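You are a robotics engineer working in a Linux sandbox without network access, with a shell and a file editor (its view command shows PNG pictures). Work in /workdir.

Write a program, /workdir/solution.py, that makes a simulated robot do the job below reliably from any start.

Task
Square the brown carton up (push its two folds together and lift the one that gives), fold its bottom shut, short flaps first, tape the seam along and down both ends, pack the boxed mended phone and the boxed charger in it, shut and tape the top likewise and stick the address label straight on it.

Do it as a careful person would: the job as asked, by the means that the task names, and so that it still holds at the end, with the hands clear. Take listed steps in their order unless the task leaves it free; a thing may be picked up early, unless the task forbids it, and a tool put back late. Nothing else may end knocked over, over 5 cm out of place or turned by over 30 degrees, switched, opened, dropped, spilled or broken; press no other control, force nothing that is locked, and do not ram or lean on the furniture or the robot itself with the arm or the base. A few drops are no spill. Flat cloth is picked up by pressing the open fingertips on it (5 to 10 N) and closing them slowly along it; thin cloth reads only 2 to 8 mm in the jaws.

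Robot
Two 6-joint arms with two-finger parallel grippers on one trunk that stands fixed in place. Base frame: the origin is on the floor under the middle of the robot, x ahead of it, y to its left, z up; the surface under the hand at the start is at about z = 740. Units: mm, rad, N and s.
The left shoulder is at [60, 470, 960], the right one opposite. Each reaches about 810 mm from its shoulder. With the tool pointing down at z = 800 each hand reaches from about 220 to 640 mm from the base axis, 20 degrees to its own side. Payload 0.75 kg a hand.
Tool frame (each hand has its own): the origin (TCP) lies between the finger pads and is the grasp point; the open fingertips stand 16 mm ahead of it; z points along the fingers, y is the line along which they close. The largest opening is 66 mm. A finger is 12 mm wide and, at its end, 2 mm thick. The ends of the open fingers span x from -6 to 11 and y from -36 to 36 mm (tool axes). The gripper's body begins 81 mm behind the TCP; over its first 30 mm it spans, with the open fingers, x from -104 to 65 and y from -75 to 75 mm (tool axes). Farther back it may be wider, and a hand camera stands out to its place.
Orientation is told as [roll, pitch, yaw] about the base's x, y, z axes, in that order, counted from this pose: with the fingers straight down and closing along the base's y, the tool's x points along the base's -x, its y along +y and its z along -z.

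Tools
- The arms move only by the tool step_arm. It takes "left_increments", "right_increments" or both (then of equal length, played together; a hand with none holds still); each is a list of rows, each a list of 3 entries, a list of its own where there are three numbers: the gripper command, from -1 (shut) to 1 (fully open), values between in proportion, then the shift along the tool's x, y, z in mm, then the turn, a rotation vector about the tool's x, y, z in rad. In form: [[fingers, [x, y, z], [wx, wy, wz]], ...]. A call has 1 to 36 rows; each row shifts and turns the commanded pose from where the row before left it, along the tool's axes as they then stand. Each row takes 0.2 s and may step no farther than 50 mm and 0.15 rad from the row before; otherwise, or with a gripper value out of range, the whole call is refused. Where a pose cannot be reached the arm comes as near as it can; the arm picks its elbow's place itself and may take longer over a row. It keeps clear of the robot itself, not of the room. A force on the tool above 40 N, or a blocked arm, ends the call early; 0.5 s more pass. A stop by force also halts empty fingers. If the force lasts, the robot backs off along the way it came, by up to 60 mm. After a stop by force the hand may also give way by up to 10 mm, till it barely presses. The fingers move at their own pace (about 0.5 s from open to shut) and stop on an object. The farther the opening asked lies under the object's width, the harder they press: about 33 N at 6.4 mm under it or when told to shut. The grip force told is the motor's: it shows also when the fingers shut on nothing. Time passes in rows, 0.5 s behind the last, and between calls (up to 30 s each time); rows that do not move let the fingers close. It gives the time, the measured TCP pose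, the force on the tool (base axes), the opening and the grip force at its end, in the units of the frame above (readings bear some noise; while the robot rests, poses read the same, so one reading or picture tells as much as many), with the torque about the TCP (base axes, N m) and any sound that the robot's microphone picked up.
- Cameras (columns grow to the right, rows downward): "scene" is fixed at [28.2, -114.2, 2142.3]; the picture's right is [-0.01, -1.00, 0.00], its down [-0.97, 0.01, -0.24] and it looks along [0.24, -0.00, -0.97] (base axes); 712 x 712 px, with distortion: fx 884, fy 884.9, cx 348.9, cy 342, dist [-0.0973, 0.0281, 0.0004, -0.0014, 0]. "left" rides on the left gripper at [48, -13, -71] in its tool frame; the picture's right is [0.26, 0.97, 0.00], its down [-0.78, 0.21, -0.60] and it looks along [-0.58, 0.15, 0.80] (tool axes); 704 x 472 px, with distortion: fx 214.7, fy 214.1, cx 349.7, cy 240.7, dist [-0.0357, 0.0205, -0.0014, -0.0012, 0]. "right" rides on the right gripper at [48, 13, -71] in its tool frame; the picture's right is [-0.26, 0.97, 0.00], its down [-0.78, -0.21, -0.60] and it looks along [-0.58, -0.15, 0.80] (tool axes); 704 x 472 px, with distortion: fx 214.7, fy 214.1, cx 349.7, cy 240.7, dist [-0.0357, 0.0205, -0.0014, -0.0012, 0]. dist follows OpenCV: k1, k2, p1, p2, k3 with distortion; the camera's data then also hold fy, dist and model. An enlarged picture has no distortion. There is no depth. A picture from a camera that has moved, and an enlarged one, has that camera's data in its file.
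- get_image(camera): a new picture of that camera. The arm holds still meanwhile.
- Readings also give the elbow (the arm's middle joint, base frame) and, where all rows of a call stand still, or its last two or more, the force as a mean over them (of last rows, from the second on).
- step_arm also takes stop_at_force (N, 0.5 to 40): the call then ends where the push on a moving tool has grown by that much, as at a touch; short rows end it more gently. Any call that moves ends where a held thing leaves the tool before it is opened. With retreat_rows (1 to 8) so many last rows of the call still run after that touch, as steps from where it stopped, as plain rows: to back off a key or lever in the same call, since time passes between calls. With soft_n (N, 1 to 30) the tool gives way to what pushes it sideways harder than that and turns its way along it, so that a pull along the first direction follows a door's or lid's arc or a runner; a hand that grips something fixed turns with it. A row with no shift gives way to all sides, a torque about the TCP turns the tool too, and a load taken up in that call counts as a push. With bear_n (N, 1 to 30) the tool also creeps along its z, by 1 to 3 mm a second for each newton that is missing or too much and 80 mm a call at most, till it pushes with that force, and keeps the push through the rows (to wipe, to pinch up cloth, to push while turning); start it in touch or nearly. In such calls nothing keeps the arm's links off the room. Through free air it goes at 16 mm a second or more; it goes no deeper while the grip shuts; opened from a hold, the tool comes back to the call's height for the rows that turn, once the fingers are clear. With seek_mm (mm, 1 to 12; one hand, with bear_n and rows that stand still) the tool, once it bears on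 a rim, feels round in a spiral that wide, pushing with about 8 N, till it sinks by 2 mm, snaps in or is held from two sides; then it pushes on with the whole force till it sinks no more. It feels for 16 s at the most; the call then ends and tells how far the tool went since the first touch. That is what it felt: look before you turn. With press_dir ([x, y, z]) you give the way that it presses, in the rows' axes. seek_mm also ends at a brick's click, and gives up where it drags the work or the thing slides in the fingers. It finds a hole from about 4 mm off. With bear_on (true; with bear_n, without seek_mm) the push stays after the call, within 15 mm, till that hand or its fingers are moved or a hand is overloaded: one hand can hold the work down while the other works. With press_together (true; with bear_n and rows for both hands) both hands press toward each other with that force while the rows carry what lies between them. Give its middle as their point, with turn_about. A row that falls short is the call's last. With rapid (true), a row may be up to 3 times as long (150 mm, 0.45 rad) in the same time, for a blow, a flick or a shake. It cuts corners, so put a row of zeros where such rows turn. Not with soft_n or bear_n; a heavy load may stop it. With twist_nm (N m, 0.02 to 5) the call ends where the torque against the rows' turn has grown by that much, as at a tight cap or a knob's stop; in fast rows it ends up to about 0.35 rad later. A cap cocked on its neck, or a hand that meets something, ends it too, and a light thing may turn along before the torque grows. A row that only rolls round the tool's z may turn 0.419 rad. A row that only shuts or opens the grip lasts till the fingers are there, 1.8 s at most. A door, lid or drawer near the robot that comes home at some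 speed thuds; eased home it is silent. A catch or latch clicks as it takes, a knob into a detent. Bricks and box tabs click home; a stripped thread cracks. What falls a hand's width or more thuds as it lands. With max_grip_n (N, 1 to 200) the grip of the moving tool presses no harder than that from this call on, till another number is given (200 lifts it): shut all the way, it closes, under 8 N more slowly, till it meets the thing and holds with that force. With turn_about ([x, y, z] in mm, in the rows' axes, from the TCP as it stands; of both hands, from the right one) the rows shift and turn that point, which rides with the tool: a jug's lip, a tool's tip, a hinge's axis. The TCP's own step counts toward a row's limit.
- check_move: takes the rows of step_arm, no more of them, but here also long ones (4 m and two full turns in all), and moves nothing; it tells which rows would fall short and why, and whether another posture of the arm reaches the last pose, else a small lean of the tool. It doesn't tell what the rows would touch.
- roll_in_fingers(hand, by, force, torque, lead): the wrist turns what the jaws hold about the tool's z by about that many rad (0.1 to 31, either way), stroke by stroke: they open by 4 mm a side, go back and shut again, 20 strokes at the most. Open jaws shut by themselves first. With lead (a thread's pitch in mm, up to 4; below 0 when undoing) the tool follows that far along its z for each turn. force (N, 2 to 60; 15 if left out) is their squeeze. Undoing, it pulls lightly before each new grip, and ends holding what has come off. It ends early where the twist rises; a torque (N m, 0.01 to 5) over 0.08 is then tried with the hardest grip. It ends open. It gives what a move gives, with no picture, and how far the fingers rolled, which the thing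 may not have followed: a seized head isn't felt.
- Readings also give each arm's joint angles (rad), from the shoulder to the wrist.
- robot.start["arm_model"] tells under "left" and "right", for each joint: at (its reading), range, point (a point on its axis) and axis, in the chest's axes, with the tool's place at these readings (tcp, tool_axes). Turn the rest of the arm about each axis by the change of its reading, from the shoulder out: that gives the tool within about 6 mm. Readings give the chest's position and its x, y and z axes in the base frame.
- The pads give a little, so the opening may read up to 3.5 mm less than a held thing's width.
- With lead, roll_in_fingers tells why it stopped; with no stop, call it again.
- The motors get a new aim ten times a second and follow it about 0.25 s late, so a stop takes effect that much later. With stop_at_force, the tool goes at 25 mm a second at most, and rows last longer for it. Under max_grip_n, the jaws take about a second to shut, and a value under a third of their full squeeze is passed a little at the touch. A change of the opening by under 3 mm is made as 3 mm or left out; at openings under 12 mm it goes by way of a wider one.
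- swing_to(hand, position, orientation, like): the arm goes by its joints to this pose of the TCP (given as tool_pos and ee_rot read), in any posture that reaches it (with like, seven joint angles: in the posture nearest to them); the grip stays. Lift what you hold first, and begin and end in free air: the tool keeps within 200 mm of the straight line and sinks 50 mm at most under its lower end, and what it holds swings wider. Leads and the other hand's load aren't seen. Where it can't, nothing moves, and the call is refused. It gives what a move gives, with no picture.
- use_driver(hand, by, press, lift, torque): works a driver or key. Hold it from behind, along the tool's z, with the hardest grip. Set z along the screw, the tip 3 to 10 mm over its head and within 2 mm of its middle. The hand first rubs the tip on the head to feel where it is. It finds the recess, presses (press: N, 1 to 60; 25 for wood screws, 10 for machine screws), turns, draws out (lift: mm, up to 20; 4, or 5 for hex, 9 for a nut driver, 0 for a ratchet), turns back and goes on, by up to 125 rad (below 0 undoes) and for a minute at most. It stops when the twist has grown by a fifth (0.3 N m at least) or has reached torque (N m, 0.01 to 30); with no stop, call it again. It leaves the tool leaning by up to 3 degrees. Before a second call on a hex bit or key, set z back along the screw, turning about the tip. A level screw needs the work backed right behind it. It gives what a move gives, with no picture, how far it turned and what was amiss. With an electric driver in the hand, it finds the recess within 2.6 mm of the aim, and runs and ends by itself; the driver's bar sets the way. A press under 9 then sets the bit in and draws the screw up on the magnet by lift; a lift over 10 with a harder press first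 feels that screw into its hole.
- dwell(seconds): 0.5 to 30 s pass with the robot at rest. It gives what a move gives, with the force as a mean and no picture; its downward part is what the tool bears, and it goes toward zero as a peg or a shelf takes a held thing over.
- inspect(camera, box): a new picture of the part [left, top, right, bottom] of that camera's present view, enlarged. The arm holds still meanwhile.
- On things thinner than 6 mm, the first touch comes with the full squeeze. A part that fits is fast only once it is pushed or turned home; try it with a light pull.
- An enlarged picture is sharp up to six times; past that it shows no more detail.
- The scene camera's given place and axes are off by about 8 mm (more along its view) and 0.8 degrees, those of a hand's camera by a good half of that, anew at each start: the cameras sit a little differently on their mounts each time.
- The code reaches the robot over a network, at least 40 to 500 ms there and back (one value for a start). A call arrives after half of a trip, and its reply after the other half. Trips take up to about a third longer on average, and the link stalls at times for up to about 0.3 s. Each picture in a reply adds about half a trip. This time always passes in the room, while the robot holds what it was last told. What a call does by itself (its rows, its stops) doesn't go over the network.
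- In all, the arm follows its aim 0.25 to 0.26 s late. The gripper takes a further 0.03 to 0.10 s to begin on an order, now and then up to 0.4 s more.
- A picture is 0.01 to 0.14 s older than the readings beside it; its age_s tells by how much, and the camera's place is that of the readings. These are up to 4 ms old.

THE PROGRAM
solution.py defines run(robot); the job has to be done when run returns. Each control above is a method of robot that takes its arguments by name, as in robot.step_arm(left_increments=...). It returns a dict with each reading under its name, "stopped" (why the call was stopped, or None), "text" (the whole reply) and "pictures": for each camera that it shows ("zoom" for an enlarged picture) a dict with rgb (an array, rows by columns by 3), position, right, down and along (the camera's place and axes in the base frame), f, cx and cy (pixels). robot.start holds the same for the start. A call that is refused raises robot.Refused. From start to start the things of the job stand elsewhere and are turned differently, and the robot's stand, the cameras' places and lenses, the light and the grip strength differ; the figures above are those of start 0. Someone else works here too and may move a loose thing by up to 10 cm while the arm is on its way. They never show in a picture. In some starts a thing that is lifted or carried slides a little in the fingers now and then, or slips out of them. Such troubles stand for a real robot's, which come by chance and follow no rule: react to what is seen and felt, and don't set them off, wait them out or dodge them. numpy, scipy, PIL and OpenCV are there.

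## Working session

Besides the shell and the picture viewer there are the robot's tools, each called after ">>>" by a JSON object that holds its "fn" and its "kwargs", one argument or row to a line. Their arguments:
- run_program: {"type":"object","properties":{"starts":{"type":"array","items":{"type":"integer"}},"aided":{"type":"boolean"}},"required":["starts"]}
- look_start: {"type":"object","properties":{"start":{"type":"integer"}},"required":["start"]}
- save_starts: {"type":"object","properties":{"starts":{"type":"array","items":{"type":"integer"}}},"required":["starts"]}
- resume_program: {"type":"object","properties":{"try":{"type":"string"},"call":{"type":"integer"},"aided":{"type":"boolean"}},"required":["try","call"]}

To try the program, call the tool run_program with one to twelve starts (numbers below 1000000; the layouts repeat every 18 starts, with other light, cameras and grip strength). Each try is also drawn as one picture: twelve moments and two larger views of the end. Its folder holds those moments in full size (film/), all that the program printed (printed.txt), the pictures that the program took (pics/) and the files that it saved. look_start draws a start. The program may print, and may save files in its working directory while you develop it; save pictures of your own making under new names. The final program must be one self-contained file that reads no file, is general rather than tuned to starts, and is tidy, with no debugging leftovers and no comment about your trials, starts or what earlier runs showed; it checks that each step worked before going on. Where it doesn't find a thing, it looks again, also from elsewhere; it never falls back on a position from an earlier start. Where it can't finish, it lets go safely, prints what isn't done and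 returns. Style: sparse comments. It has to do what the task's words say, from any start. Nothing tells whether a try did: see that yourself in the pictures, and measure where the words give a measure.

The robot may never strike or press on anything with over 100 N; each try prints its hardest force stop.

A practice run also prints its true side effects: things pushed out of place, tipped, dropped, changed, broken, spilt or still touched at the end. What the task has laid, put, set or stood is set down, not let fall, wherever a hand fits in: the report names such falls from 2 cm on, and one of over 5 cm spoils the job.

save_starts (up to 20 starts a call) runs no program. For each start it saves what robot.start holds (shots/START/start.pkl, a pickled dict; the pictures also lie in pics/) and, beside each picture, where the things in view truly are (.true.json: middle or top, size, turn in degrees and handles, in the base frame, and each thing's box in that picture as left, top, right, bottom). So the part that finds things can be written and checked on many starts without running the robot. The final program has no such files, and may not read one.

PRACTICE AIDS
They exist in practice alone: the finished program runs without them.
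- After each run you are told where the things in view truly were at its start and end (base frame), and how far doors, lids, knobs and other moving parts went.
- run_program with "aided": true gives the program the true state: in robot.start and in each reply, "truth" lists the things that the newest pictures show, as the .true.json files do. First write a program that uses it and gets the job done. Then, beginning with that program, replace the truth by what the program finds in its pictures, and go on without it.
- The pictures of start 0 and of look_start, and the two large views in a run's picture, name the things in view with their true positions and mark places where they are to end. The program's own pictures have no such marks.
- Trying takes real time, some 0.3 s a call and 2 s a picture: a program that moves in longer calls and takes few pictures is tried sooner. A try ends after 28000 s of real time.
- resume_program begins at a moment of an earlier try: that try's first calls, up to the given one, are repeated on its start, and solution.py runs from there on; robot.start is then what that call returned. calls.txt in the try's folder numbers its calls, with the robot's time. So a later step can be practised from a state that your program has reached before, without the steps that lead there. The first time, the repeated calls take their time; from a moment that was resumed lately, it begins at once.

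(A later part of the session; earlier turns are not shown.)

```bash
cd /workdir && cat src/f_sight.py
```

```text
# ------------------------------------------------------------------- sight

def carton_boxes(middle, u, v, angle, upper, lower):
    """Walls and flaps as slabs; the flaps' angles go -u, +u, -v, +v."""
    up, boxes = np.cross(u, v), []
    w = u * cos_sin(angle)[0] + v * cos_sin(angle)[1]
    side = np.cross(w, up)
    walls = [(u * HALF_LONG * s, side * s, w, HALF_WIDE, CARD) for s in (-1, 1)] + [(w * HALF_WIDE * s, v * s, u, HALF_LONG, 0) for s in (-1, 1)]
    for (offset, out, along, half, drop), *angles in zip(walls, upper, lower):
        centre = middle + offset + out * CARD / 2
        boxes.append(Box(centre, np.array([along, out, up]).T, vec(half + 1.5, CARD / 2, HALF_HIGH - drop)))
        for end, (c, s) in zip((up, -up), map(cos_sin, angles)):
            d = end * c - out * s
            boxes.append(Box(centre + end * (HALF_HIGH - drop) + d * 38, np.array([along, out * c + end * s, d]).T,
                             vec(half - 3, CARD / 2, 38)))
    return boxes


def lying_shape(carton):
    c, s = np.multiply(cos_sin(carton.angle), HALF_WIDE)
    return Shape(carton_boxes(carton.at(c, 0, CARD + s), carton.u, Z, carton.angle, [0] * 4, [0] * 4))


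def standing_shape(carton):
    tape = [Box(carton.at(0, 0, 3.2), turn(Z, carton.az), vec(HALF_LONG, 24, 0.6))] * (carton.longs == SHUT)
    return Shape(tape + carton_boxes(carton.at(0, 0, -HALF_HIGH), carton.u, carton.v, 90 - carton.skew,
                                     carton.shorts + carton.longs, [90 * (carton.level == RIM_UPRIGHT)] * 4))


def rims(gun, *arcs):
    return np.vstack([arc(gun.p + gun.R @ (centre + Z * z), gun.R, *rest) for centre, z, *rest in arcs])


def drum_lines(gun, centre, radius, count):
    """The outline of a drum that lies on its round side, as seen from above."""
    n = gun.R[:, 2]
    rim = gun.p + gun.R @ centre + radius * np.array([lean(across(n), a) for a in np.linspace(90, 270, count)])
    return polyline(np.vstack([rim + n * 25, rim[::-1] - n * 25, rim[:1] + n * 25]))


def gun_shape(gun):
    plate = polyline(gun.p + PLATE @ gun.R.T)
    if on_edge(gun):
        lines = [plate, drum_lines(gun, ROLL, 54.5, 8), drum_lines(gun, ROLLER, 12.5, 3)]
    elif gun.R[2, 2] > 0:
        lines = [rims(gun, (ROLL, 25, 54.5, 24), (ROLL, 25, 38.4, 18), (ROLL, 25, 36.8, 18), (ROLL, 28, 14.5, 8), (ROLLER, 27, 12.5, 7))]
    else:
        lines = [plate, rims(gun, (ROLL, -25, 54.5, 10, 20, 160), (ROLL, -25, 37, 6, 25, 155))]
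    return Shape([Box(gun.p + gun.R @ vec(65.7, 0.5, 0), gun.R, vec(64.5, 10.8, 16.5))], np.vstack(lines))


def held_gun_shape(gun):
    """What the camera of the hand that holds it makes out."""
    gun = gun._replace(p=gun.p + gun.R @ SEEN_AHEAD)
    return Shape([], np.vstack([rectangle(gun.p + gun.R @ vec(64, 0, 13.4), *(gun.R[:, :2] * (64, 11)).T),
                                rims(gun, (ROLL, 24, 54.7, 12, 175, 365), (ROLL, 24, 37.8, 10, 175, 365),
                                     (ROLL, 28.6, 14.4, 5, 175, 365), (ROLLER, 25.6, 12.3, 4, -100, 100))]))


def rectangle(centre, along, aside):
    return polyline(centre + vec((1, 1), (1, -1), (-1, -1), (-1, 1), (1, 1)) @ [along, aside])


def label_lines(label):
    return rectangle(label.p, *(label.R[:, :2] * LABEL / 2).T)


def hanging_label_shape(arm, skew, along, aside, twist, droop, roll):
    up = arm.R[:, 1] * np.sign(arm.R[2, 1])
    d = turn(up, twist - skew) @ arm.R[:, 2]
    side = turn(d, roll) @ np.cross(up, d)
    spine = [arm.p + arm.R[:, 2] * TIP + d * (along - 15) + side * aside]
    for bend in (0, 0.45, 0.75, 0.92, 1):
        spine.append(spine[-1] + turn(side, droop * bend) @ d * LABEL[0] / 5)
    left, right = (spine + side * LABEL[1] * k for k in (0.5, -0.5))
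    return Shape([], polyline(np.vstack([left, right[::-1], left[:1]])))


def feeder_shape(label):
    return Shape([], np.vstack([label_lines(label), rectangle(label.p + label.R @ vec(30, 0, -2), *(label.R[:, :2] * (54.5, 59.3)).T)[[0, 1, 3]]]))


def leaflet_shape(leaflet):
    return Shape([], rectangle(leaflet.p + leaflet.R[:, 2] * 152.5, leaflet.R[:, 1] * 211, leaflet.R[:, 2] * 152.5))


# x holds a thing's x, y and azimuth and what else gives its shape; make turns these into the thing.
Model = namedtuple('Model', 'name make shape x spread level')


def carton_model(carton):
    if isinstance(carton, Lying):
        return Model('carton', Lying, lying_shape, carton, (6, 6, 2, 4), carton.hull().centre[2])

    def make(x, y, az, skew, *flaps):
        return Standing(x, y, az, carton.level, flaps[:2] or SHUT, flaps[2:] or SHUT, skew)
    loose = (carton.shorts + carton.longs) * (carton.longs != SHUT)
    return Model('carton', make, standing_shape, (*carton[:3], carton.skew, *loose), [6, 6, 2, 2] + [6] * len(loose), carton.level)


def item_models(name, guess, base):
    """The item on either of its long faces."""
    def model(half):
        return Model(name, lambda x, y, az: Box(vec(x, y, base + half[2]), turn(Z, az), half), lambda box: Shape([box]),
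                     placing(*guess[:2]), (5, 5, 3), base + 2 * half[2])
    half = ITEMS[name] / 2
    return [model(half) for half in sorted([half, half[[0, 2, 1]]], key=lambda half: norm(half - guess.half))]


def gun_model(guess, Q, height, spot):
    level = TABLE + height + Q[2] @ (spot - ROLL)

    def make(x, y, az):
        return Frame(vec(x, y, level) - turn(Z, az) @ Q @ spot, turn(Z, az) @ Q)
    return Model('gun', make, gun_shape, placing(guess.p + guess.R @ spot, guess.R), (5, 5, 2), level + 20)


def label_model(place, height, shape):
    return Model('label', lambda x, y, az: Frame(vec(x, y, height), turn(Z, az)), shape, place, (5, 5, 2), height)


def feeder_model(place):
    return label_model(place, TABLE + LABEL_HEIGHT, feeder_shape)


def leaflet_model(place):
    def make(x, y, az):
        return Frame(vec(x, y, TABLE), turn(Z, az) @ turn(Y, 29))
    return Model('leaflet', make, leaflet_shape, place, (6, 6, 2), TABLE + 60)


def placing(p, R):
    return (*p[:2], azimuth(R[:, 0]))


def fitted(model, picture, x=None, **options):
    return refine(picture, lambda *x: model.shape(model.make(*x)), model.x if x is None else x, model.spread, **options)


# A thing's tones less the table's, weighted like this, come to about FULL_COLOUR unless it glares.
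COLOURS = {'phone': vec(0, -1.5, -1.5), 'charger': vec(0, -3, 3), 'gun': vec(0, 2, -2)}
OWN_BOXES = {'gun': GUN_BOXES, 'label': FEEDER_BOXES}
SURE, LIKELY, FULL_COLOUR = 0.55, 0.36, 2.0
CORE = np.array(list(product(np.linspace(-0.9, 0.9, 12), (-0.6, 0, 0.6), (-0.6, 0, 0.6))))
SEEN_AHEAD = vec(5.5, 0, 0)


class Sight:
    """Finds things in pictures, and sees how the work has come out."""

    def __init__(self, rig):
        self.rig, self.eyes = rig, Eyes(rig)
        self.table, self.found, self.doubted = {}, {}, {}
        self.last = self.near = None

    def edges(self, view, *names):
        """A view's edges, with the arms and all but the named things in the way."""
        skip = [box for name in names for box in OWN_BOXES.get(name, [name])]
        return Edges(view, [box for name, box in dict(self.rig.boxes, carton=self.rig.hull).items() if name not in skip],
                     np.vstack([arm.balls(arm.q) for arm in self.rig.arm.values()]))

    def close_up(self, model, x, whole=None):
        points = segments(model.shape(model.make(*x))).reshape(-1, 3)
        self.near = self.edges(self.eyes.zoom((points.min(0) + points.max(0)) / 2, 250, whole), model.name)
        return self.near

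    def glance(self, camera, *names):
        picture = self.edges(self.eyes.picture(camera), *names)
        points = grid(vec(410, -130, TABLE), (110, 280), 10)
        if picture.sees(points).sum() > 100:
            self.table[camera] = np.median(picture.at(points[picture.sees(points)]), 0)
        return picture

    def glances(self, model):
        """The scene camera's view, and then a hand's from above one place after another."""
        yield self.glance('scene', model.name)
        for x, y in [model.x[:2]] + [(400, y) for y in (250, 20, -230, -480)]:
            side, point = SIDES[int(y < 0)], vec(np.clip(x, 300, 600), y, TABLE)
            out = heading(azimuth(point - SHOULDER[side]))
            along = lean(out, np.interp(norm(point - SHOULDER[side]), (450, 750), (5, 35)))
            with suppress(Failed):
                self.rig.park(SIDES[side == 'left'])
                self.rig.enter(side, [Pose(point - along * 270, hand(along, across(out), out), 1.0)])
                yield self.glance(side, model.name)

    def colour(self, name, picture, points):
        """How strongly the thing's colour shows at each point."""
        table = self.table.get(picture.view.camera, self.table['scene'])
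        return (picture.at(points) - table) @ COLOURS[name] * picture.sees(points)

    def fit(self, model, picture, x=None):
        """A model's fit; it counts for less where the thing's colour is weak, or little of the gun is in view."""
        fit = fitted(model, picture, x)
        if model.name not in COLOURS:
            return fit
        box = model.shape(model.make(*fit.x)).boxes[0]
        points = box.centre + CORE * box.half @ box.R.T
        share = (self.colour(model.name, picture, points).sum() / FULL_COLOUR + 1) / (picture.sees(points).sum() + 1)
        shown = fit.weight / 20 if model.name == 'gun' else 1
        return fit._replace(score=fit.score * np.clip(share, 0, 1) ** 0.5 * np.clip(shown, 0, 1))

    def patches(self, model, picture, reach):
        """Sets of places within reach where the thing may be: around the peaks of its colour, if it has one."""
        points = grid(vec(*model.x[:2], model.level), reach)
        if model.name not in COLOURS:
            return [points.reshape(-1, 3)]
        colour, patches = cv2.blur(self.colour(model.name, picture, points), (5, 5)), []
        while colour.max() > 0.7 and len(patches) < 7:
            mask = cv2.dilate((colour > 0.65 * colour.max()).astype(np.uint8), np.ones((7, 7)))
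            labels = cv2.connectedComponents(mask)[1]
            patch = labels == labels.flat[colour.argmax()]
            patches.append(points[patch])
            colour[patch] = 0
        return patches

    def likeliest(self, models, picture, patches, turns):
        """Models and their fits, the best first."""
        found = []
        for model in models:
            def shape(*x):
                return model.shape(model.make(*x, *model.x[3:]))
            starts = [x for places in patches(model) for x in search(picture, shape, places, model.x[2] + turns)]
            found += [(model, self.fit(model, picture, (*x, *model.x[3:]))) for x in [model.x[:3]] + starts]
        return sorted(found, key=lambda k: -k[1].score)

    def find(self, models, reach, turns):
        """The thing as one of its models has it: where it is expected, or else wherever it is seen."""
        fit = self.fit(models[0], self.close_up(models[0], models[0].x))
        if fit.score > SURE:
            return self.keep(models[0], fit)
        for picture in self.glances(models[0]):
            found = self.likeliest(models, picture, lambda model: self.patches(model, picture, reach), turns)[:3]
            near = self.close_up(found[0][0], found[0][1].x, picture.view)
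            model, fit = max([(model, self.fit(model, near, fit.x)) for model, fit in found], key=lambda k: k[1].score)
            if fit.score > LIKELY:
                return self.keep(model, fit)
        raise Failed(f'the {model.name} was not found')

    def keep(self, model, fit):
        self.found[model.name] = model._replace(x=fit.x), fit.score
        return model.make(*fit.x)

    def survey(self):
        rig = self.rig
        self.eyes.calibrate()
        self.glance('scene')
        leaflet = self.find([leaflet_model((650, -200, 0))], (180, 220), np.arange(-12, 13, 2))
        rig.boxes['leaflet'] = Box(leaflet.p + leaflet.R @ vec(22, 0, 153), leaflet.R, vec(24, 212, 154))
        label = self.label(Frame(vec(550, 150, TABLE), np.eye(3)))
        rig.boxes.update(feeder_boxes(label))
        fixed = dict(rig.boxes)
        items = {name: self.item(name, Box(vec(400, 150, TABLE), np.eye(3), size / 2)) for name, size in ITEMS.items()}
        gun = self.gun(Frame(vec(250, -500, TABLE), np.eye(3)), GUN_RESTS[:1])
        rig.boxes.update(items, **gun_boxes(gun))
        flat = self.last = self.find([carton_model(Lying(400, -100, -90, 2))], (190, 220), np.arange(-39, 40, 3))
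        rig.park()
        return Layout(flat, items, gun, label, fixed, *self.bare_table(items))

    def bare_table(self, items):
        """The table's front edge, and the points where it is not seen to be bare."""
        picture, points = self.glance('scene'), grid(vec(400, 100, TABLE), (300, 500))
        tone = picture.at(points) - self.table['scene']
        taken = ~picture.sees(points) | (tone[..., 0] < -0.25) & (tone[..., 1] + tone[..., 2] < -0.25) | (tone[..., 0] < -0.8)
        taken &= ~hidden(points, picture.view.c, [box._replace(half=box.half + 5) for box in items.values()])
        taken = cv2.morphologyEx(taken.astype(np.uint8), cv2.MORPH_OPEN, np.ones((3, 3))) > 0
        kept = cv2.erode(taken.astype(np.uint8), np.ones((3, 3))) == 0
        kept[::3, ::3] = True
        clutter = points[taken & kept]
        return np.median(points[taken.argmin(0), 0, 0]), np.c_[clutter, np.zeros(len(clutter))]

    def carton(self, guess):
        """The carton, which is near the guess unless a step has left it as it was before."""
        lying = isinstance(self.last, Lying)
        states = [guess, self.last] + ([self.last._replace(angle=30)] if lying else [])
        carton = self.find([carton_model(state) for state in dict.fromkeys(states)], 130, np.arange(-88, 92, 4))
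        model = carton_model(carton)
        best = fitted(model, self.near)
        hinges = [(0, 45, 93)] * 2 + [(-20, 0, 25, 53)] * 2
        for k, angles in [(3, range(2, 115, 16))] if isinstance(carton, Lying) else zip(range(4, len(best.x)), hinges):
            for angle in angles:
                if abs(best.x[k] - angle) > 15:
                    other = fitted(model, self.near, np.r_[best.x[:k], angle, best.x[k + 1:]], rounds=((8, 1.5), (5, 0.9)))
                    best = other if other.score > best.score + 0.03 and other.weight > best.weight else best
        self.last = self.keep(model, best)
        return self.last

    def item(self, name, guess):
        return self.find(item_models(name, guess, TABLE), (350, 600), np.arange(0, 180, 6))

    def gun(self, guess, rests=GUN_RESTS):
        return self.find([gun_model(guess, *rest) for rest in rests], (500, 500), np.arange(0, 360, 3))

    def label(self, guess):
        return self.find([feeder_model(placing(*guess))], (200, 300), np.arange(-50, 51, 5))

    def confirm(self, name, *sides):
        """Fails if the thing is no longer seen where it was found, unless that doubt has just proved idle."""
        model, score = self.found[name]
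        if norm(self.doubted.pop(name, np.inf) - model.x[:2]) < 5:
            return
        for camera in ('scene',) + sides:
            fit = fitted(model, self.close_up(model, model.x) if camera == 'scene' else self.glance(camera, name))
            if fit.score > 0.55 * score and norm(fit.x[:2] - model.x[:2]) < 7:
                return
        self.doubted[name] = model.x[:2]
        raise Failed(f'the {name} may have been moved')

    def in_hand(self, side, held, shape, spread):
        """A held thing's frame in the tool's axes, as that hand's camera sees it."""
        arm, view = self.rig.arm[side], self.eyes.picture(side)
        coarse, fine = Edges(view.reduced(4)), Edges(view.reduced(2))

        def make(*x):
            R = from_rotvec(np.radians(x[3:]))
            return Frame(R @ held.p + x[:3], R @ held.R)

        def seen(*x):
            p, R = make(*x)
            return shape(Frame(arm.p + arm.R @ p, arm.R @ R))

        best = Fit(np.zeros(6), 0)
        for dx, dz, pitch in product((0, -12, 12), (0, 12), (0, -10, 10)):
            start = vec(dx, 0, dz, 0, pitch, 0)
            x = refine(coarse, seen, start, spread, rounds=((10, 1.5), (5, 0.8)), length=10).x
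            fit = refine(fine, seen, x, spread, rounds=((6, 1.2), (4, 0.8)), length=7, guess=start)
            best = fit if fit.weight > best.weight + 2 else best
        return make(*best.x * (vec(*spread) > 2))

    def held_item(self, held, half):
        return self.in_hand('left', held, lambda item: Shape([Box(*item, half - 0.5)]), (6, 2, 6, 4, 5, 2))

    def held_gun(self, held):
        return self.in_hand('right', held, held_gun_shape, (6, 2, 6, 1, 4, 5))

    def held_label(self, skew):
        """How far the label has slid along and aside in the left fingers, and has turned there."""
        arm = self.rig.arm['left']
        picture = Edges(self.eyes.zoom(arm.p + arm.R[:, 2] * 50, 170))
        fit = max([refine(picture, lambda *x: hanging_label_shape(arm, skew, *x), (along, aside, twist, 23, -1), (5, 5, 4, 4, 1.5))
                   for along, aside, twist in product((2, 12), (0, -10, 10), (-1, -11, 9))], key=lambda fit: fit.score)
        return fit.x[:3] if fit.score > 0.45 else None

    def inside(self, name, carton):
        """Where the item lies in the open carton, if it does."""
        picture = Edges(self.near.view, standing_shape(carton).boxes)
        points = grid(vec(carton.x, carton.y, FLOOR + ITEMS[name][2]), (105, 70), 4, turn(Z, carton.az))
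        points = points[picture.sees(points)]
        card = np.median(picture.at(points), 0)

        def stands_out(points):  # by its colour or its glare
            tone = picture.at(points) - card
            return (tone @ COLOURS[name] > 0.7) | (tone[:, 0] > 0.5)

        points = points[stands_out(points)]
        if len(points) * 16 < 0.3 * ITEMS[name][:2].prod():
            return None
        models = item_models(name, Box(points.mean(0), np.eye(3), ITEMS[name] / 2), FLOOR)
        item = self.keep(*self.likeliest(models, picture, lambda _: [points], np.arange(0, 180, 6))[0])
        core = item.centre + CORE * item.half @ item.R.T
        return item if stands_out(core[picture.sees(core)]).mean() > 0.85 else None

    def taped(self, carton):
        """Whether the seam differs in tone from the card beside it all along."""
        tone = self.near.at(grid(carton.at(0, 0, CARD), (100, 45), 5, turn(Z, carton.az)))[::4]
        return norm(np.median(tone[:, 6:13], 1) - np.median(tone[:, [0, 1, 2, -3, -2, -1]], 1)).min() > 0.06

    def label_at(self, centre, az):
        """The azimuth of a label that lies near there, if one does."""
        model = label_model((*centre[:2], az), centre[2], lambda label: Shape([], label_lines(label)))
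        picture = self.close_up(model, model.x)
        starts = search(picture, lambda *x: model.shape(model.make(*x)), grid(centre, 30, 3).reshape(-1, 3), az + np.arange(-21, 22, 3))
        fit = max([fitted(model, picture, x) for x in [model.x] + starts], key=lambda fit: fit.score)
        return fit.x[2] if fit.score > 0.5 else None
```

>>> {"fn": "run_program", "kwargs": {
  "starts": [35,36,37,38,39,40,41,42,43,44,45,46],
  "aided": true
}}

```text
start 35: the program ran to its end; ended at 1343 s after 659 calls; force stops 0; side effects: none; picture: runs/103_start35/film.png
truly, at the start (base frame, mm): brown carton middle [435.0, -138.0, 742.0], turned -92.0 degrees; boxed mended phone middle [252.0, 91.0, 765.0], turned -98.0 degrees; brown carton inside top [390.0, -136.0, 818.0], turned -92.0 degrees; boxed charger middle [347.0, 77.0, 755.0], turned 167.0 degrees; address label middle [523.0, 110.0, 815.0], turned -62.0 degrees; brown carton back bottom flap middle [341.0, -285.0, 751.0], turned to 0.0 degrees (shut 90.0, open 0.0); brown carton back wall middle [430.0, -288.0, 751.0], turned to 178.0 degrees (shut 90.0, open 0.0); brown carton front bottom flap middle [346.0, -135.0, 742.0], turned to 0.0 degrees (shut 90.0, open 0.0); brown carton left bottom flap middle [351.0, -100.0, 748.0], turned to 0.0 degrees (shut 90.0, open 0.0); brown carton left wall middle [436.0, -103.0, 748.0], turned to 2.0 degrees (shut 90.0, open 0.0); brown carton back top flap middle [518.0, -290.0, 751.0], turned to 0.0 degrees (shut 90.0, open 0.0); brown carton front top flap middle [523.0, -141.0, 742.0], turned to 0.0 degrees (shut 90.0, open 0.0); brown carton left top flap middle [521.0, -105.0, 748.0], turned to 0.0 degrees (shut 90.0, open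 0.0); label feeder middle [546.0, 122.0, 777.0], turned -62.0 degrees; red tape gun middle [394.0, -521.0, 769.0], turned 10.0 degrees; leaflet middle [716.0, -282.0, 873.0], turned -97.0 degrees
truly, at the end (base frame, mm): brown carton middle [402.0, -235.0, 792.0], turned 180.0 degrees; boxed mended phone middle [414.0, -158.0, 770.0], turned -89.0 degrees; boxed charger middle [359.0, -157.0, 762.0], turned 91.0 degrees; address label middle [396.0, -131.0, 846.0], turned -91.0 degrees; orange press pad middle [315.0, -704.0, 767.0], turned -90.0 degrees; red dust blower middle [450.0, 555.0, 800.0], turned -90.0 degrees; press pad rest middle [315.0, -704.0, 752.0], turned -90.0 degrees; red tape gun middle [387.0, -519.0, 769.0], turned 10.0 degrees; bare display middle [308.0, -808.0, 766.0], turned -90.0 degrees
truly, parts that move: brown carton back bottom flap turns from 90 (shut) to 0 (open) degrees: 0 at the start, 0 to 90.4 on the way, 90 at the end; brown carton back wall turns from 90 (shut) to 0 (open) degrees: 178 at the start, 45.8 to 178 on the way, 92.5 at the end; brown carton front bottom flap turns from 90 (shut) to 0 (open) degrees: 0 at the start, -0.4 to 90.4 on the way, 90 at the end; brown carton left bottom flap turns from 90 (shut) to 0 (open) degrees: 0 at the start, 0 to 154.7 on the way, 89.7 at the end; brown carton left wall turns from 90 (shut) to 0 (open) degrees: 2 at the start, 2 to 134.2 on the way, 87.5 at the end; brown carton back top flap turns from 90 (shut) to 0 (open) degrees: 0 at the start, -37.4 to 90.4 on the way, 90.4 at the end; brown carton front top flap turns from 90 (shut) to 0 (open) degrees: 0 at the start, -46.2 to 90.4 on the way, 90.2 at the end; brown carton left top flap turns from 90 (shut) to 0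 (open) degrees: 0 at the start, 0 to 153.5 on the way, 93.1 at the end
label [-3 27 4] skew -1.0 0
calls 659 cpu 81

start 36: the program ran to its end; ended at 1267 s after 649 calls; force stops 1, the hardest at 40 N; side effects: none; picture: runs/103_start36/film.png
truly, at the start (base frame, mm): brown carton middle [395.0, -110.0, 742.0], turned -108.0 degrees; boxed mended phone middle [271.0, 123.0, 765.0], turned -80.0 degrees; brown carton inside top [352.0, -96.0, 818.0], turned -108.0 degrees; boxed charger middle [446.0, 204.0, 755.0], turned -162.0 degrees; address label middle [582.0, 137.0, 815.0], turned -88.0 degrees; brown carton back bottom flap middle [264.0, -225.0, 751.0], turned to 0.0 degrees (shut 90.0, open 0.0); brown carton back wall middle [348.0, -253.0, 751.0], turned to 178.0 degrees (shut 90.0, open 0.0); brown carton front bottom flap middle [310.0, -82.0, 742.0], turned to 0.0 degrees (shut 90.0, open 0.0); brown carton left bottom flap middle [325.0, -50.0, 748.0], turned to 0.0 degrees (shut 90.0, open 0.0); brown carton left wall middle [406.0, -77.0, 748.0], turned to 2.0 degrees (shut 90.0, open 0.0); brown carton back top flap middle [433.0, -280.0, 751.0], turned to 0.0 degrees (shut 90.0, open 0.0); brown carton front top flap middle [479.0, -138.0, 742.0], turned to 0.0 degrees (shut 90.0, open 0.0); brown carton left top flap middle [486.0, -103.0, 748.0], turned to 0.0 degrees (shut 90.0, open 0.0); red tape gun middle [394.0, -471.0, 769.0], turned 10.0 degrees; label feeder middle [608.0, 138.0, 777.0], turned -88.0 degrees; grey caddy middle [391.0, 440.0, 764.0], turned -90.0 degrees
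truly, at the end (base frame, mm): brown carton middle [376.0, -211.0, 792.0], turned -178.0 degrees; boxed mended phone middle [388.0, -136.0, 770.0], turned -88.0 degrees; brown carton inside top [374.0, -134.0, 748.0], turned -178.0 degrees; boxed charger middle [331.0, -137.0, 762.0], turned 92.0 degrees; address label middle [365.0, -105.0, 845.0], turned -88.0 degrees; orange press pad middle [315.0, -654.0, 767.0], turned -90.0 degrees; press pad rest middle [315.0, -654.0, 752.0], turned -90.0 degrees; red dust blower middle [450.0, 605.0, 800.0], turned -90.0 degrees; bare display middle [308.0, -758.0, 766.0], turned -90.0 degrees; cracked black glass middle [324.0, -758.0, 768.0], turned -90.0 degrees; red tape gun middle [392.0, -471.0, 769.0], turned 10.0 degrees
truly, parts that move: brown carton back bottom flap turns from 90 (shut) to 0 (open) degrees: 0 at the start, 0 to 90.4 on the way, 90 at the end; brown carton back wall turns from 90 (shut) to 0 (open) degrees: 178 at the start, 46.1 to 178 on the way, 92.6 at the end; brown carton front bottom flap turns from 90 (shut) to 0 (open) degrees: 0 at the start, -1.7 to 90.4 on the way, 90 at the end; brown carton left bottom flap turns from 90 (shut) to 0 (open) degrees: 0 at the start, 0 to 154.7 on the way, 89.7 at the end; brown carton left wall turns from 90 (shut) to 0 (open) degrees: 2 at the start, 2 to 133.9 on the way, 87.4 at the end; brown carton back top flap turns from 90 (shut) to 0 (open) degrees: 0 at the start, -38.5 to 90.4 on the way, 90.4 at the end; brown carton front top flap turns from 90 (shut) to 0 (open) degrees: 0 at the start, -41.4 to 90.4 on the way, 90.2 at the end; brown carton left top flap turns from 90 (shut) to 0 (open) degrees: 0 at the start, 0 to 153.4 on the way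, 93.1 at the end
  @55 step 1 Trying again: stopped in row 6 (left hand): the force on the tool passed its limit at 40 N (the readings are from after the stop); the commanded pose is now the measured one
label [-4 30 2] skew 0.0 0
calls 649 cpu 81

start 37: the program ran to its end; ended at 1372 s after 639 calls; force stops 0; side effects: none; picture: runs/103_start37/film.png
truly, at the start (base frame, mm): brown carton middle [366.0, -156.0, 742.0], turned -73.0 degrees; boxed mended phone middle [498.0, 192.0, 765.0], turned -75.0 degrees; brown carton inside top [324.0, -169.0, 818.0], turned -73.0 degrees; boxed charger middle [375.0, 31.0, 755.0], turned -5.0 degrees; address label middle [611.0, 122.0, 815.0], turned -112.0 degrees; brown carton left wall middle [356.0, -122.0, 748.0], turned to 2.0 degrees (shut 90.0, open 0.0); brown carton back wall middle [410.0, -299.0, 751.0], turned to 178.0 degrees (shut 90.0, open 0.0); brown carton front bottom flap middle [281.0, -182.0, 742.0], turned to 0.0 degrees (shut 90.0, open 0.0); brown carton left bottom flap middle [275.0, -147.0, 748.0], turned to 0.0 degrees (shut 90.0, open 0.0); brown carton front top flap middle [451.0, -130.0, 742.0], turned to 0.0 degrees (shut 90.0, open 0.0); brown carton left top flap middle [437.0, -97.0, 748.0], turned to 0.0 degrees (shut 90.0, open 0.0); brown carton back bottom flap middle [325.0, -325.0, 751.0], turned to 0.0 degrees (shut 90.0, open 0.0); brown carton back top flap middle [495.0, -273.0, 751.0], turned to 0.0 degrees (shut 90.0, open 0.0); blue spray bottle middle [580.0, 550.0, 799.0], turned -90.0 degrees; grey caddy middle [441.0, 390.0, 764.0], turned -90.0 degrees; red tape gun middle [444.0, -521.0, 769.0], turned 10.0 degrees
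truly, at the end (base frame, mm): brown carton middle [387.0, -214.0, 792.0], turned -178.0 degrees; boxed mended phone middle [399.0, -136.0, 771.0], turned -88.0 degrees; brown carton inside top [384.0, -137.0, 748.0], turned -178.0 degrees; boxed charger middle [340.0, -139.0, 762.0], turned -88.0 degrees; address label middle [376.0, -109.0, 845.0], turned -88.0 degrees; orange press pad middle [365.0, -704.0, 767.0], turned -90.0 degrees; press pad rest middle [365.0, -704.0, 752.0], turned -90.0 degrees; red tape gun middle [441.0, -522.0, 769.0], turned 10.0 degrees; red dust blower middle [500.0, 555.0, 800.0], turned -90.0 degrees
truly, parts that move: brown carton left wall turns from 90 (shut) to 0 (open) degrees: 2 at the start, 2 to 135 on the way, 87.5 at the end; brown carton back wall turns from 90 (shut) to 0 (open) degrees: 178 at the start, 45 to 178 on the way, 92.5 at the end; brown carton front bottom flap turns from 90 (shut) to 0 (open) degrees: 0 at the start, -1.6 to 90.4 on the way, 90 at the end; brown carton left bottom flap turns from 90 (shut) to 0 (open) degrees: 0 at the start, 0 to 154.8 on the way, 89.7 at the end; brown carton front top flap turns from 90 (shut) to 0 (open) degrees: 0 at the start, -44.8 to 90.4 on the way, 90.2 at the end; brown carton left top flap turns from 90 (shut) to 0 (open) degrees: 0 at the start, 0 to 153.4 on the way, 93 at the end; brown carton back bottom flap turns from 90 (shut) to 0 (open) degrees: 0 at the start, 0 to 90.4 on the way, 90 at the end; brown carton back top flap turns from 90 (shut) to 0 (open) degrees: 0 at the start, -37.9 to 90.4 on the way, 90.4 at the end
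label [-4 29 2] skew 0.0 0
calls 639 cpu 89

start 38: the program ran to its end; ended at 1307 s after 705 calls; force stops 0; side effects: none; picture: runs/103_start38/film.png
truly, at the start (base frame, mm): brown carton middle [418.0, 47.0, 742.0], turned -93.0 degrees; boxed mended phone middle [243.0, 255.0, 765.0], turned -87.0 degrees; brown carton inside top [373.0, 50.0, 818.0], turned -93.0 degrees; boxed charger middle [432.0, 240.0, 755.0], turned -80.0 degrees; address label middle [533.0, 263.0, 815.0], turned -84.0 degrees; label feeder middle [559.0, 265.0, 777.0], turned -84.0 degrees; grey caddy middle [391.0, 540.0, 764.0], turned -90.0 degrees; brown carton back bottom flap middle [320.0, -97.0, 751.0], turned to 0.0 degrees (shut 90.0, open 0.0); brown carton front bottom flap middle [329.0, 52.0, 742.0], turned to 0.0 degrees (shut 90.0, open 0.0); brown carton left bottom flap middle [335.0, 87.0, 748.0], turned to 0.0 degrees (shut 90.0, open 0.0); brown carton back wall middle [409.0, -103.0, 751.0], turned to 178.0 degrees (shut 90.0, open 0.0); brown carton left wall middle [420.0, 82.0, 748.0], turned to 2.0 degrees (shut 90.0, open 0.0); brown carton back top flap middle [497.0, -108.0, 751.0], turned to 0.0 degrees (shut 90.0, open 0.0); brown carton front top flap middle [507.0, 42.0, 742.0], turned to 0.0 degrees (shut 90.0, open 0.0); brown carton left top flap middle [505.0, 77.0, 748.0], turned to 0.0 degrees (shut 90.0, open 0.0); red dust blower middle [450.0, 705.0, 800.0], turned -90.0 degrees
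truly, at the end (base frame, mm): brown carton middle [398.0, -236.0, 792.0], turned 179.0 degrees; boxed mended phone middle [411.0, -160.0, 770.0], turned -90.0 degrees; boxed charger middle [356.0, -158.0, 762.0], turned -89.0 degrees; address label middle [393.0, -128.0, 845.0], turned -90.0 degrees; orange press pad middle [315.0, -554.0, 767.0], turned -90.0 degrees; bare display middle [308.0, -658.0, 766.0], turned -90.0 degrees; cracked black glass middle [324.0, -658.0, 768.0], turned -90.0 degrees; press pad rest middle [315.0, -554.0, 752.0], turned -90.0 degrees; display rest middle [308.0, -704.0, 752.0], turned -90.0 degrees; bare display middle [308.0, -750.0, 766.0], turned -90.0 degrees; cracked gold glass middle [324.0, -750.0, 768.0], turned -90.0 degrees; grey caddy middle [391.0, 540.0, 764.0], turned -90.0 degrees; red dust blower middle [450.0, 705.0, 800.0], turned -90.0 degrees
truly, parts that move: brown carton back bottom flap turns from 90 (shut) to 0 (open) degrees: 0 at the start, 0 to 90.4 on the way, 90 at the end; brown carton front bottom flap turns from 90 (shut) to 0 (open) degrees: 0 at the start, -1.7 to 90.4 on the way, 90 at the end; brown carton left bottom flap turns from 90 (shut) to 0 (open) degrees: 0 at the start, 0 to 154.7 on the way, 89.7 at the end; brown carton back wall turns from 90 (shut) to 0 (open) degrees: 178 at the start, 46.1 to 178 on the way, 92.5 at the end; brown carton left wall turns from 90 (shut) to 0 (open) degrees: 2 at the start, 2 to 133.9 on the way, 87.5 at the end; brown carton back top flap turns from 90 (shut) to 0 (open) degrees: 0 at the start, -43.6 to 90.4 on the way, 90.4 at the end; brown carton front top flap turns from 90 (shut) to 0 (open) degrees: 0 at the start, -39.5 to 90.4 on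 the way, 90.2 at the end; brown carton left top flap turns from 90 (shut) to 0 (open) degrees: 0 at the start, 0 to 153.2 on the way, 92.5 at the end
label [-4 31 2] skew 1.0 0
calls 705 cpu 115

start 39: the program ran to its end; ended at 1457 s after 634 calls; force stops 0; side effects: none; picture: runs/103_start39/film.png
truly, at the start (base frame, mm): brown carton middle [480.0, -30.0, 742.0], turned -90.0 degrees; boxed mended phone middle [381.0, 276.0, 765.0], turned -71.0 degrees; brown carton inside top [435.0, -30.0, 818.0], turned -90.0 degrees; boxed charger middle [496.0, 266.0, 755.0], turned 115.0 degrees; address label middle [615.0, 205.0, 815.0], turned -90.0 degrees; brown carton front bottom flap middle [391.0, -30.0, 742.0], turned to 0.0 degrees (shut 90.0, open 0.0); brown carton left bottom flap middle [395.0, 5.0, 748.0], turned to 0.0 degrees (shut 90.0, open 0.0); brown carton back bottom flap middle [391.0, -180.0, 751.0], turned to 0.0 degrees (shut 90.0, open 0.0); brown carton left wall middle [480.0, 5.0, 748.0], turned to 2.0 degrees (shut 90.0, open 0.0); brown carton back wall middle [480.0, -180.0, 751.0], turned to 178.0 degrees (shut 90.0, open 0.0); brown carton left top flap middle [565.0, 5.0, 748.0], turned to 0.0 degrees (shut 90.0, open 0.0); brown carton front top flap middle [569.0, -30.0, 742.0], turned to 0.0 degrees (shut 90.0, open 0.0); brown carton back top flap middle [569.0, -180.0, 751.0], turned to 0.0 degrees (shut 90.0, open 0.0); label feeder middle [641.0, 205.0, 777.0], turned -90.0 degrees; grey caddy middle [491.0, 490.0, 764.0], turned -90.0 degrees
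truly, at the end (base frame, mm): brown carton middle [402.0, -245.0, 792.0], turned -179.0 degrees; boxed mended phone middle [413.0, -167.0, 770.0], turned 91.0 degrees; boxed charger middle [357.0, -171.0, 762.0], turned 91.0 degrees; address label middle [395.0, -142.0, 845.0], turned -89.0 degrees; orange press pad middle [415.0, -604.0, 767.0], turned -90.0 degrees; press pad rest middle [415.0, -604.0, 752.0], turned -90.0 degrees; bare display middle [408.0, -708.0, 766.0], turned -90.0 degrees; cracked black glass middle [424.0, -708.0, 768.0], turned -90.0 degrees
truly, parts that move: brown carton front bottom flap turns from 90 (shut) to 0 (open) degrees: 0 at the start, -1 to 90.4 on the way, 90 at the end; brown carton left bottom flap turns from 90 (shut) to 0 (open) degrees: 0 at the start, 0 to 155.3 on the way, 89.7 at the end; brown carton back bottom flap turns from 90 (shut) to 0 (open) degrees: 0 at the start, 0 to 90.4 on the way, 90 at the end; brown carton left wall turns from 90 (shut) to 0 (open) degrees: 2 at the start, 2 to 134.1 on the way, 87.4 at the end; brown carton back wall turns from 90 (shut) to 0 (open) degrees: 178 at the start, 45.9 to 178 on the way, 92.6 at the end; brown carton left top flap turns from 90 (shut) to 0 (open) degrees: 0 at the start, 0 to 154 on the way, 93.4 at the end; brown carton front top flap turns from 90 (shut) to 0 (open) degrees: 0 at the start, -43.5 to 90.4 on the way, 90.2 at the end; brown carton back top flap turns from 90 (shut) to 0 (open) degrees: 0 at the start, -37.5 to 90.4 on the way, 90.4 at the end
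  @365 step 12 Trying again: the charger was not gripped
label [-2 26 2] skew 0.0 0
calls 634 cpu 92

start 40: the program ran to its end; ended at 1290 s after 639 calls; force stops 0; side effects: none; picture: runs/103_start40/film.png
truly, at the start (base frame, mm): brown carton middle [503.0, -60.0, 742.0], turned -83.0 degrees; boxed mended phone middle [348.0, 245.0, 765.0], turned 93.0 degrees; brown carton inside top [459.0, -65.0, 818.0], turned -83.0 degrees; boxed charger middle [381.0, 102.0, 755.0], turned 89.0 degrees; address label middle [486.0, 167.0, 815.0], turned -81.0 degrees; brown carton front bottom flap middle [415.0, -71.0, 742.0], turned to 0.0 degrees (shut 90.0, open 0.0); brown carton back bottom flap middle [433.0, -219.0, 751.0], turned to 0.0 degrees (shut 90.0, open 0.0); brown carton left bottom flap middle [415.0, -35.0, 748.0], turned to 0.0 degrees (shut 90.0, open 0.0); label feeder middle [512.0, 171.0, 777.0], turned -81.0 degrees; brown carton left wall middle [499.0, -25.0, 748.0], turned to 2.0 degrees (shut 90.0, open 0.0); brown carton back wall middle [521.0, -209.0, 751.0], turned to 178.0 degrees (shut 90.0, open 0.0); brown carton left top flap middle [583.0, -15.0, 748.0], turned to 0.0 degrees (shut 90.0, open 0.0); brown carton front top flap middle [591.0, -49.0, 742.0], turned to 0.0 degrees (shut 90.0, open 0.0); brown carton back top flap middle [609.0, -198.0, 751.0], turned to 0.0 degrees (shut 90.0, open 0.0); grey caddy middle [441.0, 440.0, 764.0], turned -90.0 degrees; red tape gun middle [444.0, -471.0, 769.0], turned 10.0 degrees
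truly, at the end (base frame, mm): brown carton middle [402.0, -234.0, 792.0], turned -180.0 degrees; boxed mended phone middle [416.0, -156.0, 770.0], turned 90.0 degrees; brown carton inside top [402.0, -157.0, 748.0], turned -180.0 degrees; boxed charger middle [360.0, -157.0, 762.0], turned -89.0 degrees; address label middle [396.0, -129.0, 846.0], turned -90.0 degrees; orange press pad middle [365.0, -654.0, 767.0], turned -90.0 degrees; press pad rest middle [365.0, -654.0, 752.0], turned -90.0 degrees; bare display middle [358.0, -758.0, 766.0], turned -90.0 degrees; cracked black glass middle [374.0, -758.0, 768.0], turned -90.0 degrees
truly, parts that move: brown carton front bottom flap turns from 90 (shut) to 0 (open) degrees: 0 at the start, -1.7 to 90.5 on the way, 90 at the end; brown carton back bottom flap turns from 90 (shut) to 0 (open) degrees: 0 at the start, 0 to 90.4 on the way, 90 at the end; brown carton left bottom flap turns from 90 (shut) to 0 (open) degrees: 0 at the start, 0 to 155.6 on the way, 89.7 at the end; brown carton left wall turns from 90 (shut) to 0 (open) degrees: 2 at the start, 2 to 134.7 on the way, 88.5 at the end; brown carton back wall turns from 90 (shut) to 0 (open) degrees: 178 at the start, 45.3 to 178 on the way, 91.5 at the end; brown carton left top flap turns from 90 (shut) to 0 (open) degrees: 0 at the start, 0 to 153.9 on the way, 93.3 at the end; brown carton front top flap turns from 90 (shut) to 0 (open) degrees: 0 at the start, -46.7 to 90.5 on the way, 90.3 at the end; brown carton back top flap turns from 90 (shut) to 0 (open) degrees: 0 at the start, -38.6 to 90.5 on the way, 90.5 at the end
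label [-4 28 4] skew -0.0 0
calls 639 cpu 96

start 41: the program ran to its end; ended at 1316 s after 647 calls; force stops 0; side effects: none; picture: runs/103_start41/film.png
truly, at the start (base frame, mm): brown carton middle [355.0, -84.0, 742.0], turned -102.0 degrees; boxed mended phone middle [306.0, 251.0, 765.0], turned 176.0 degrees; brown carton inside top [311.0, -75.0, 818.0], turned -102.0 degrees; boxed charger middle [292.0, 110.0, 755.0], turned -80.0 degrees; address label middle [512.0, 115.0, 815.0], turned -79.0 degrees; brown carton left wall middle [362.0, -50.0, 748.0], turned to 2.0 degrees (shut 90.0, open 0.0); brown carton left bottom flap middle [279.0, -32.0, 748.0], turned to 0.0 degrees (shut 90.0, open 0.0); brown carton front bottom flap middle [268.0, -66.0, 742.0], turned to 0.0 degrees (shut 90.0, open 0.0); brown carton back wall middle [324.0, -231.0, 751.0], turned to 178.0 degrees (shut 90.0, open 0.0); brown carton left top flap middle [445.0, -68.0, 748.0], turned to 0.0 degrees (shut 90.0, open 0.0); brown carton front top flap middle [442.0, -103.0, 742.0], turned to 0.0 degrees (shut 90.0, open 0.0); label feeder middle [537.0, 120.0, 777.0], turned -79.0 degrees; brown carton back bottom flap middle [237.0, -212.0, 751.0], turned to 0.0 degrees (shut 90.0, open 0.0); brown carton back top flap middle [411.0, -249.0, 751.0], turned to 0.0 degrees (shut 90.0, open 0.0); grey caddy middle [391.0, 440.0, 764.0], turned -90.0 degrees; red tape gun middle [394.0, -471.0, 769.0], turned 10.0 degrees
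truly, at the end (base frame, mm): brown carton middle [400.0, -235.0, 792.0], turned -179.0 degrees; boxed mended phone middle [412.0, -158.0, 770.0], turned 92.0 degrees; brown carton inside top [399.0, -158.0, 748.0], turned -179.0 degrees; boxed charger middle [354.0, -159.0, 762.0], turned -89.0 degrees; address label middle [383.0, -131.0, 845.0], turned -89.0 degrees; orange press pad middle [315.0, -654.0, 767.0], turned -90.0 degrees; press pad rest middle [315.0, -654.0, 752.0], turned -90.0 degrees; red dust blower middle [450.0, 605.0, 800.0], turned -90.0 degrees; bare display middle [308.0, -758.0, 766.0], turned -90.0 degrees; cracked black glass middle [324.0, -758.0, 768.0], turned -90.0 degrees; red tape gun middle [393.0, -472.0, 769.0], turned 10.0 degrees
truly, parts that move: brown carton left wall turns from 90 (shut) to 0 (open) degrees: 2 at the start, 2 to 135 on the way, 87.8 at the end; brown carton left bottom flap turns from 90 (shut) to 0 (open) degrees: 0 at the start, 0 to 155 on the way, 89.7 at the end; brown carton front bottom flap turns from 90 (shut) to 0 (open) degrees: 0 at the start, 0 to 90.4 on the way, 90 at the end; brown carton back wall turns from 90 (shut) to 0 (open) degrees: 178 at the start, 45 to 178 on the way, 92.2 at the end; brown carton left top flap turns from 90 (shut) to 0 (open) degrees: 0 at the start, 0 to 153.3 on the way, 92.6 at the end; brown carton front top flap turns from 90 (shut) to 0 (open) degrees: 0 at the start, -42.7 to 90.4 on the way, 90.2 at the end; brown carton back bottom flap turns from 90 (shut) to 0 (open) degrees: 0 at the start, 0 to 90.4 on the way, 90 at the end; brown carton back top flap turns from 90 (shut) to 0 (open) degrees: 0 at the start, -40.4 to 90.4 on the way, 90.3 at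 the end
label [-12 28 2] skew 0.0 0
calls 647 cpu 83

start 42: the program ran to its end; ended at 395 s after 228 calls; force stops 1, the hardest at 46 N; side effects: none; picture: runs/103_start42/film.png
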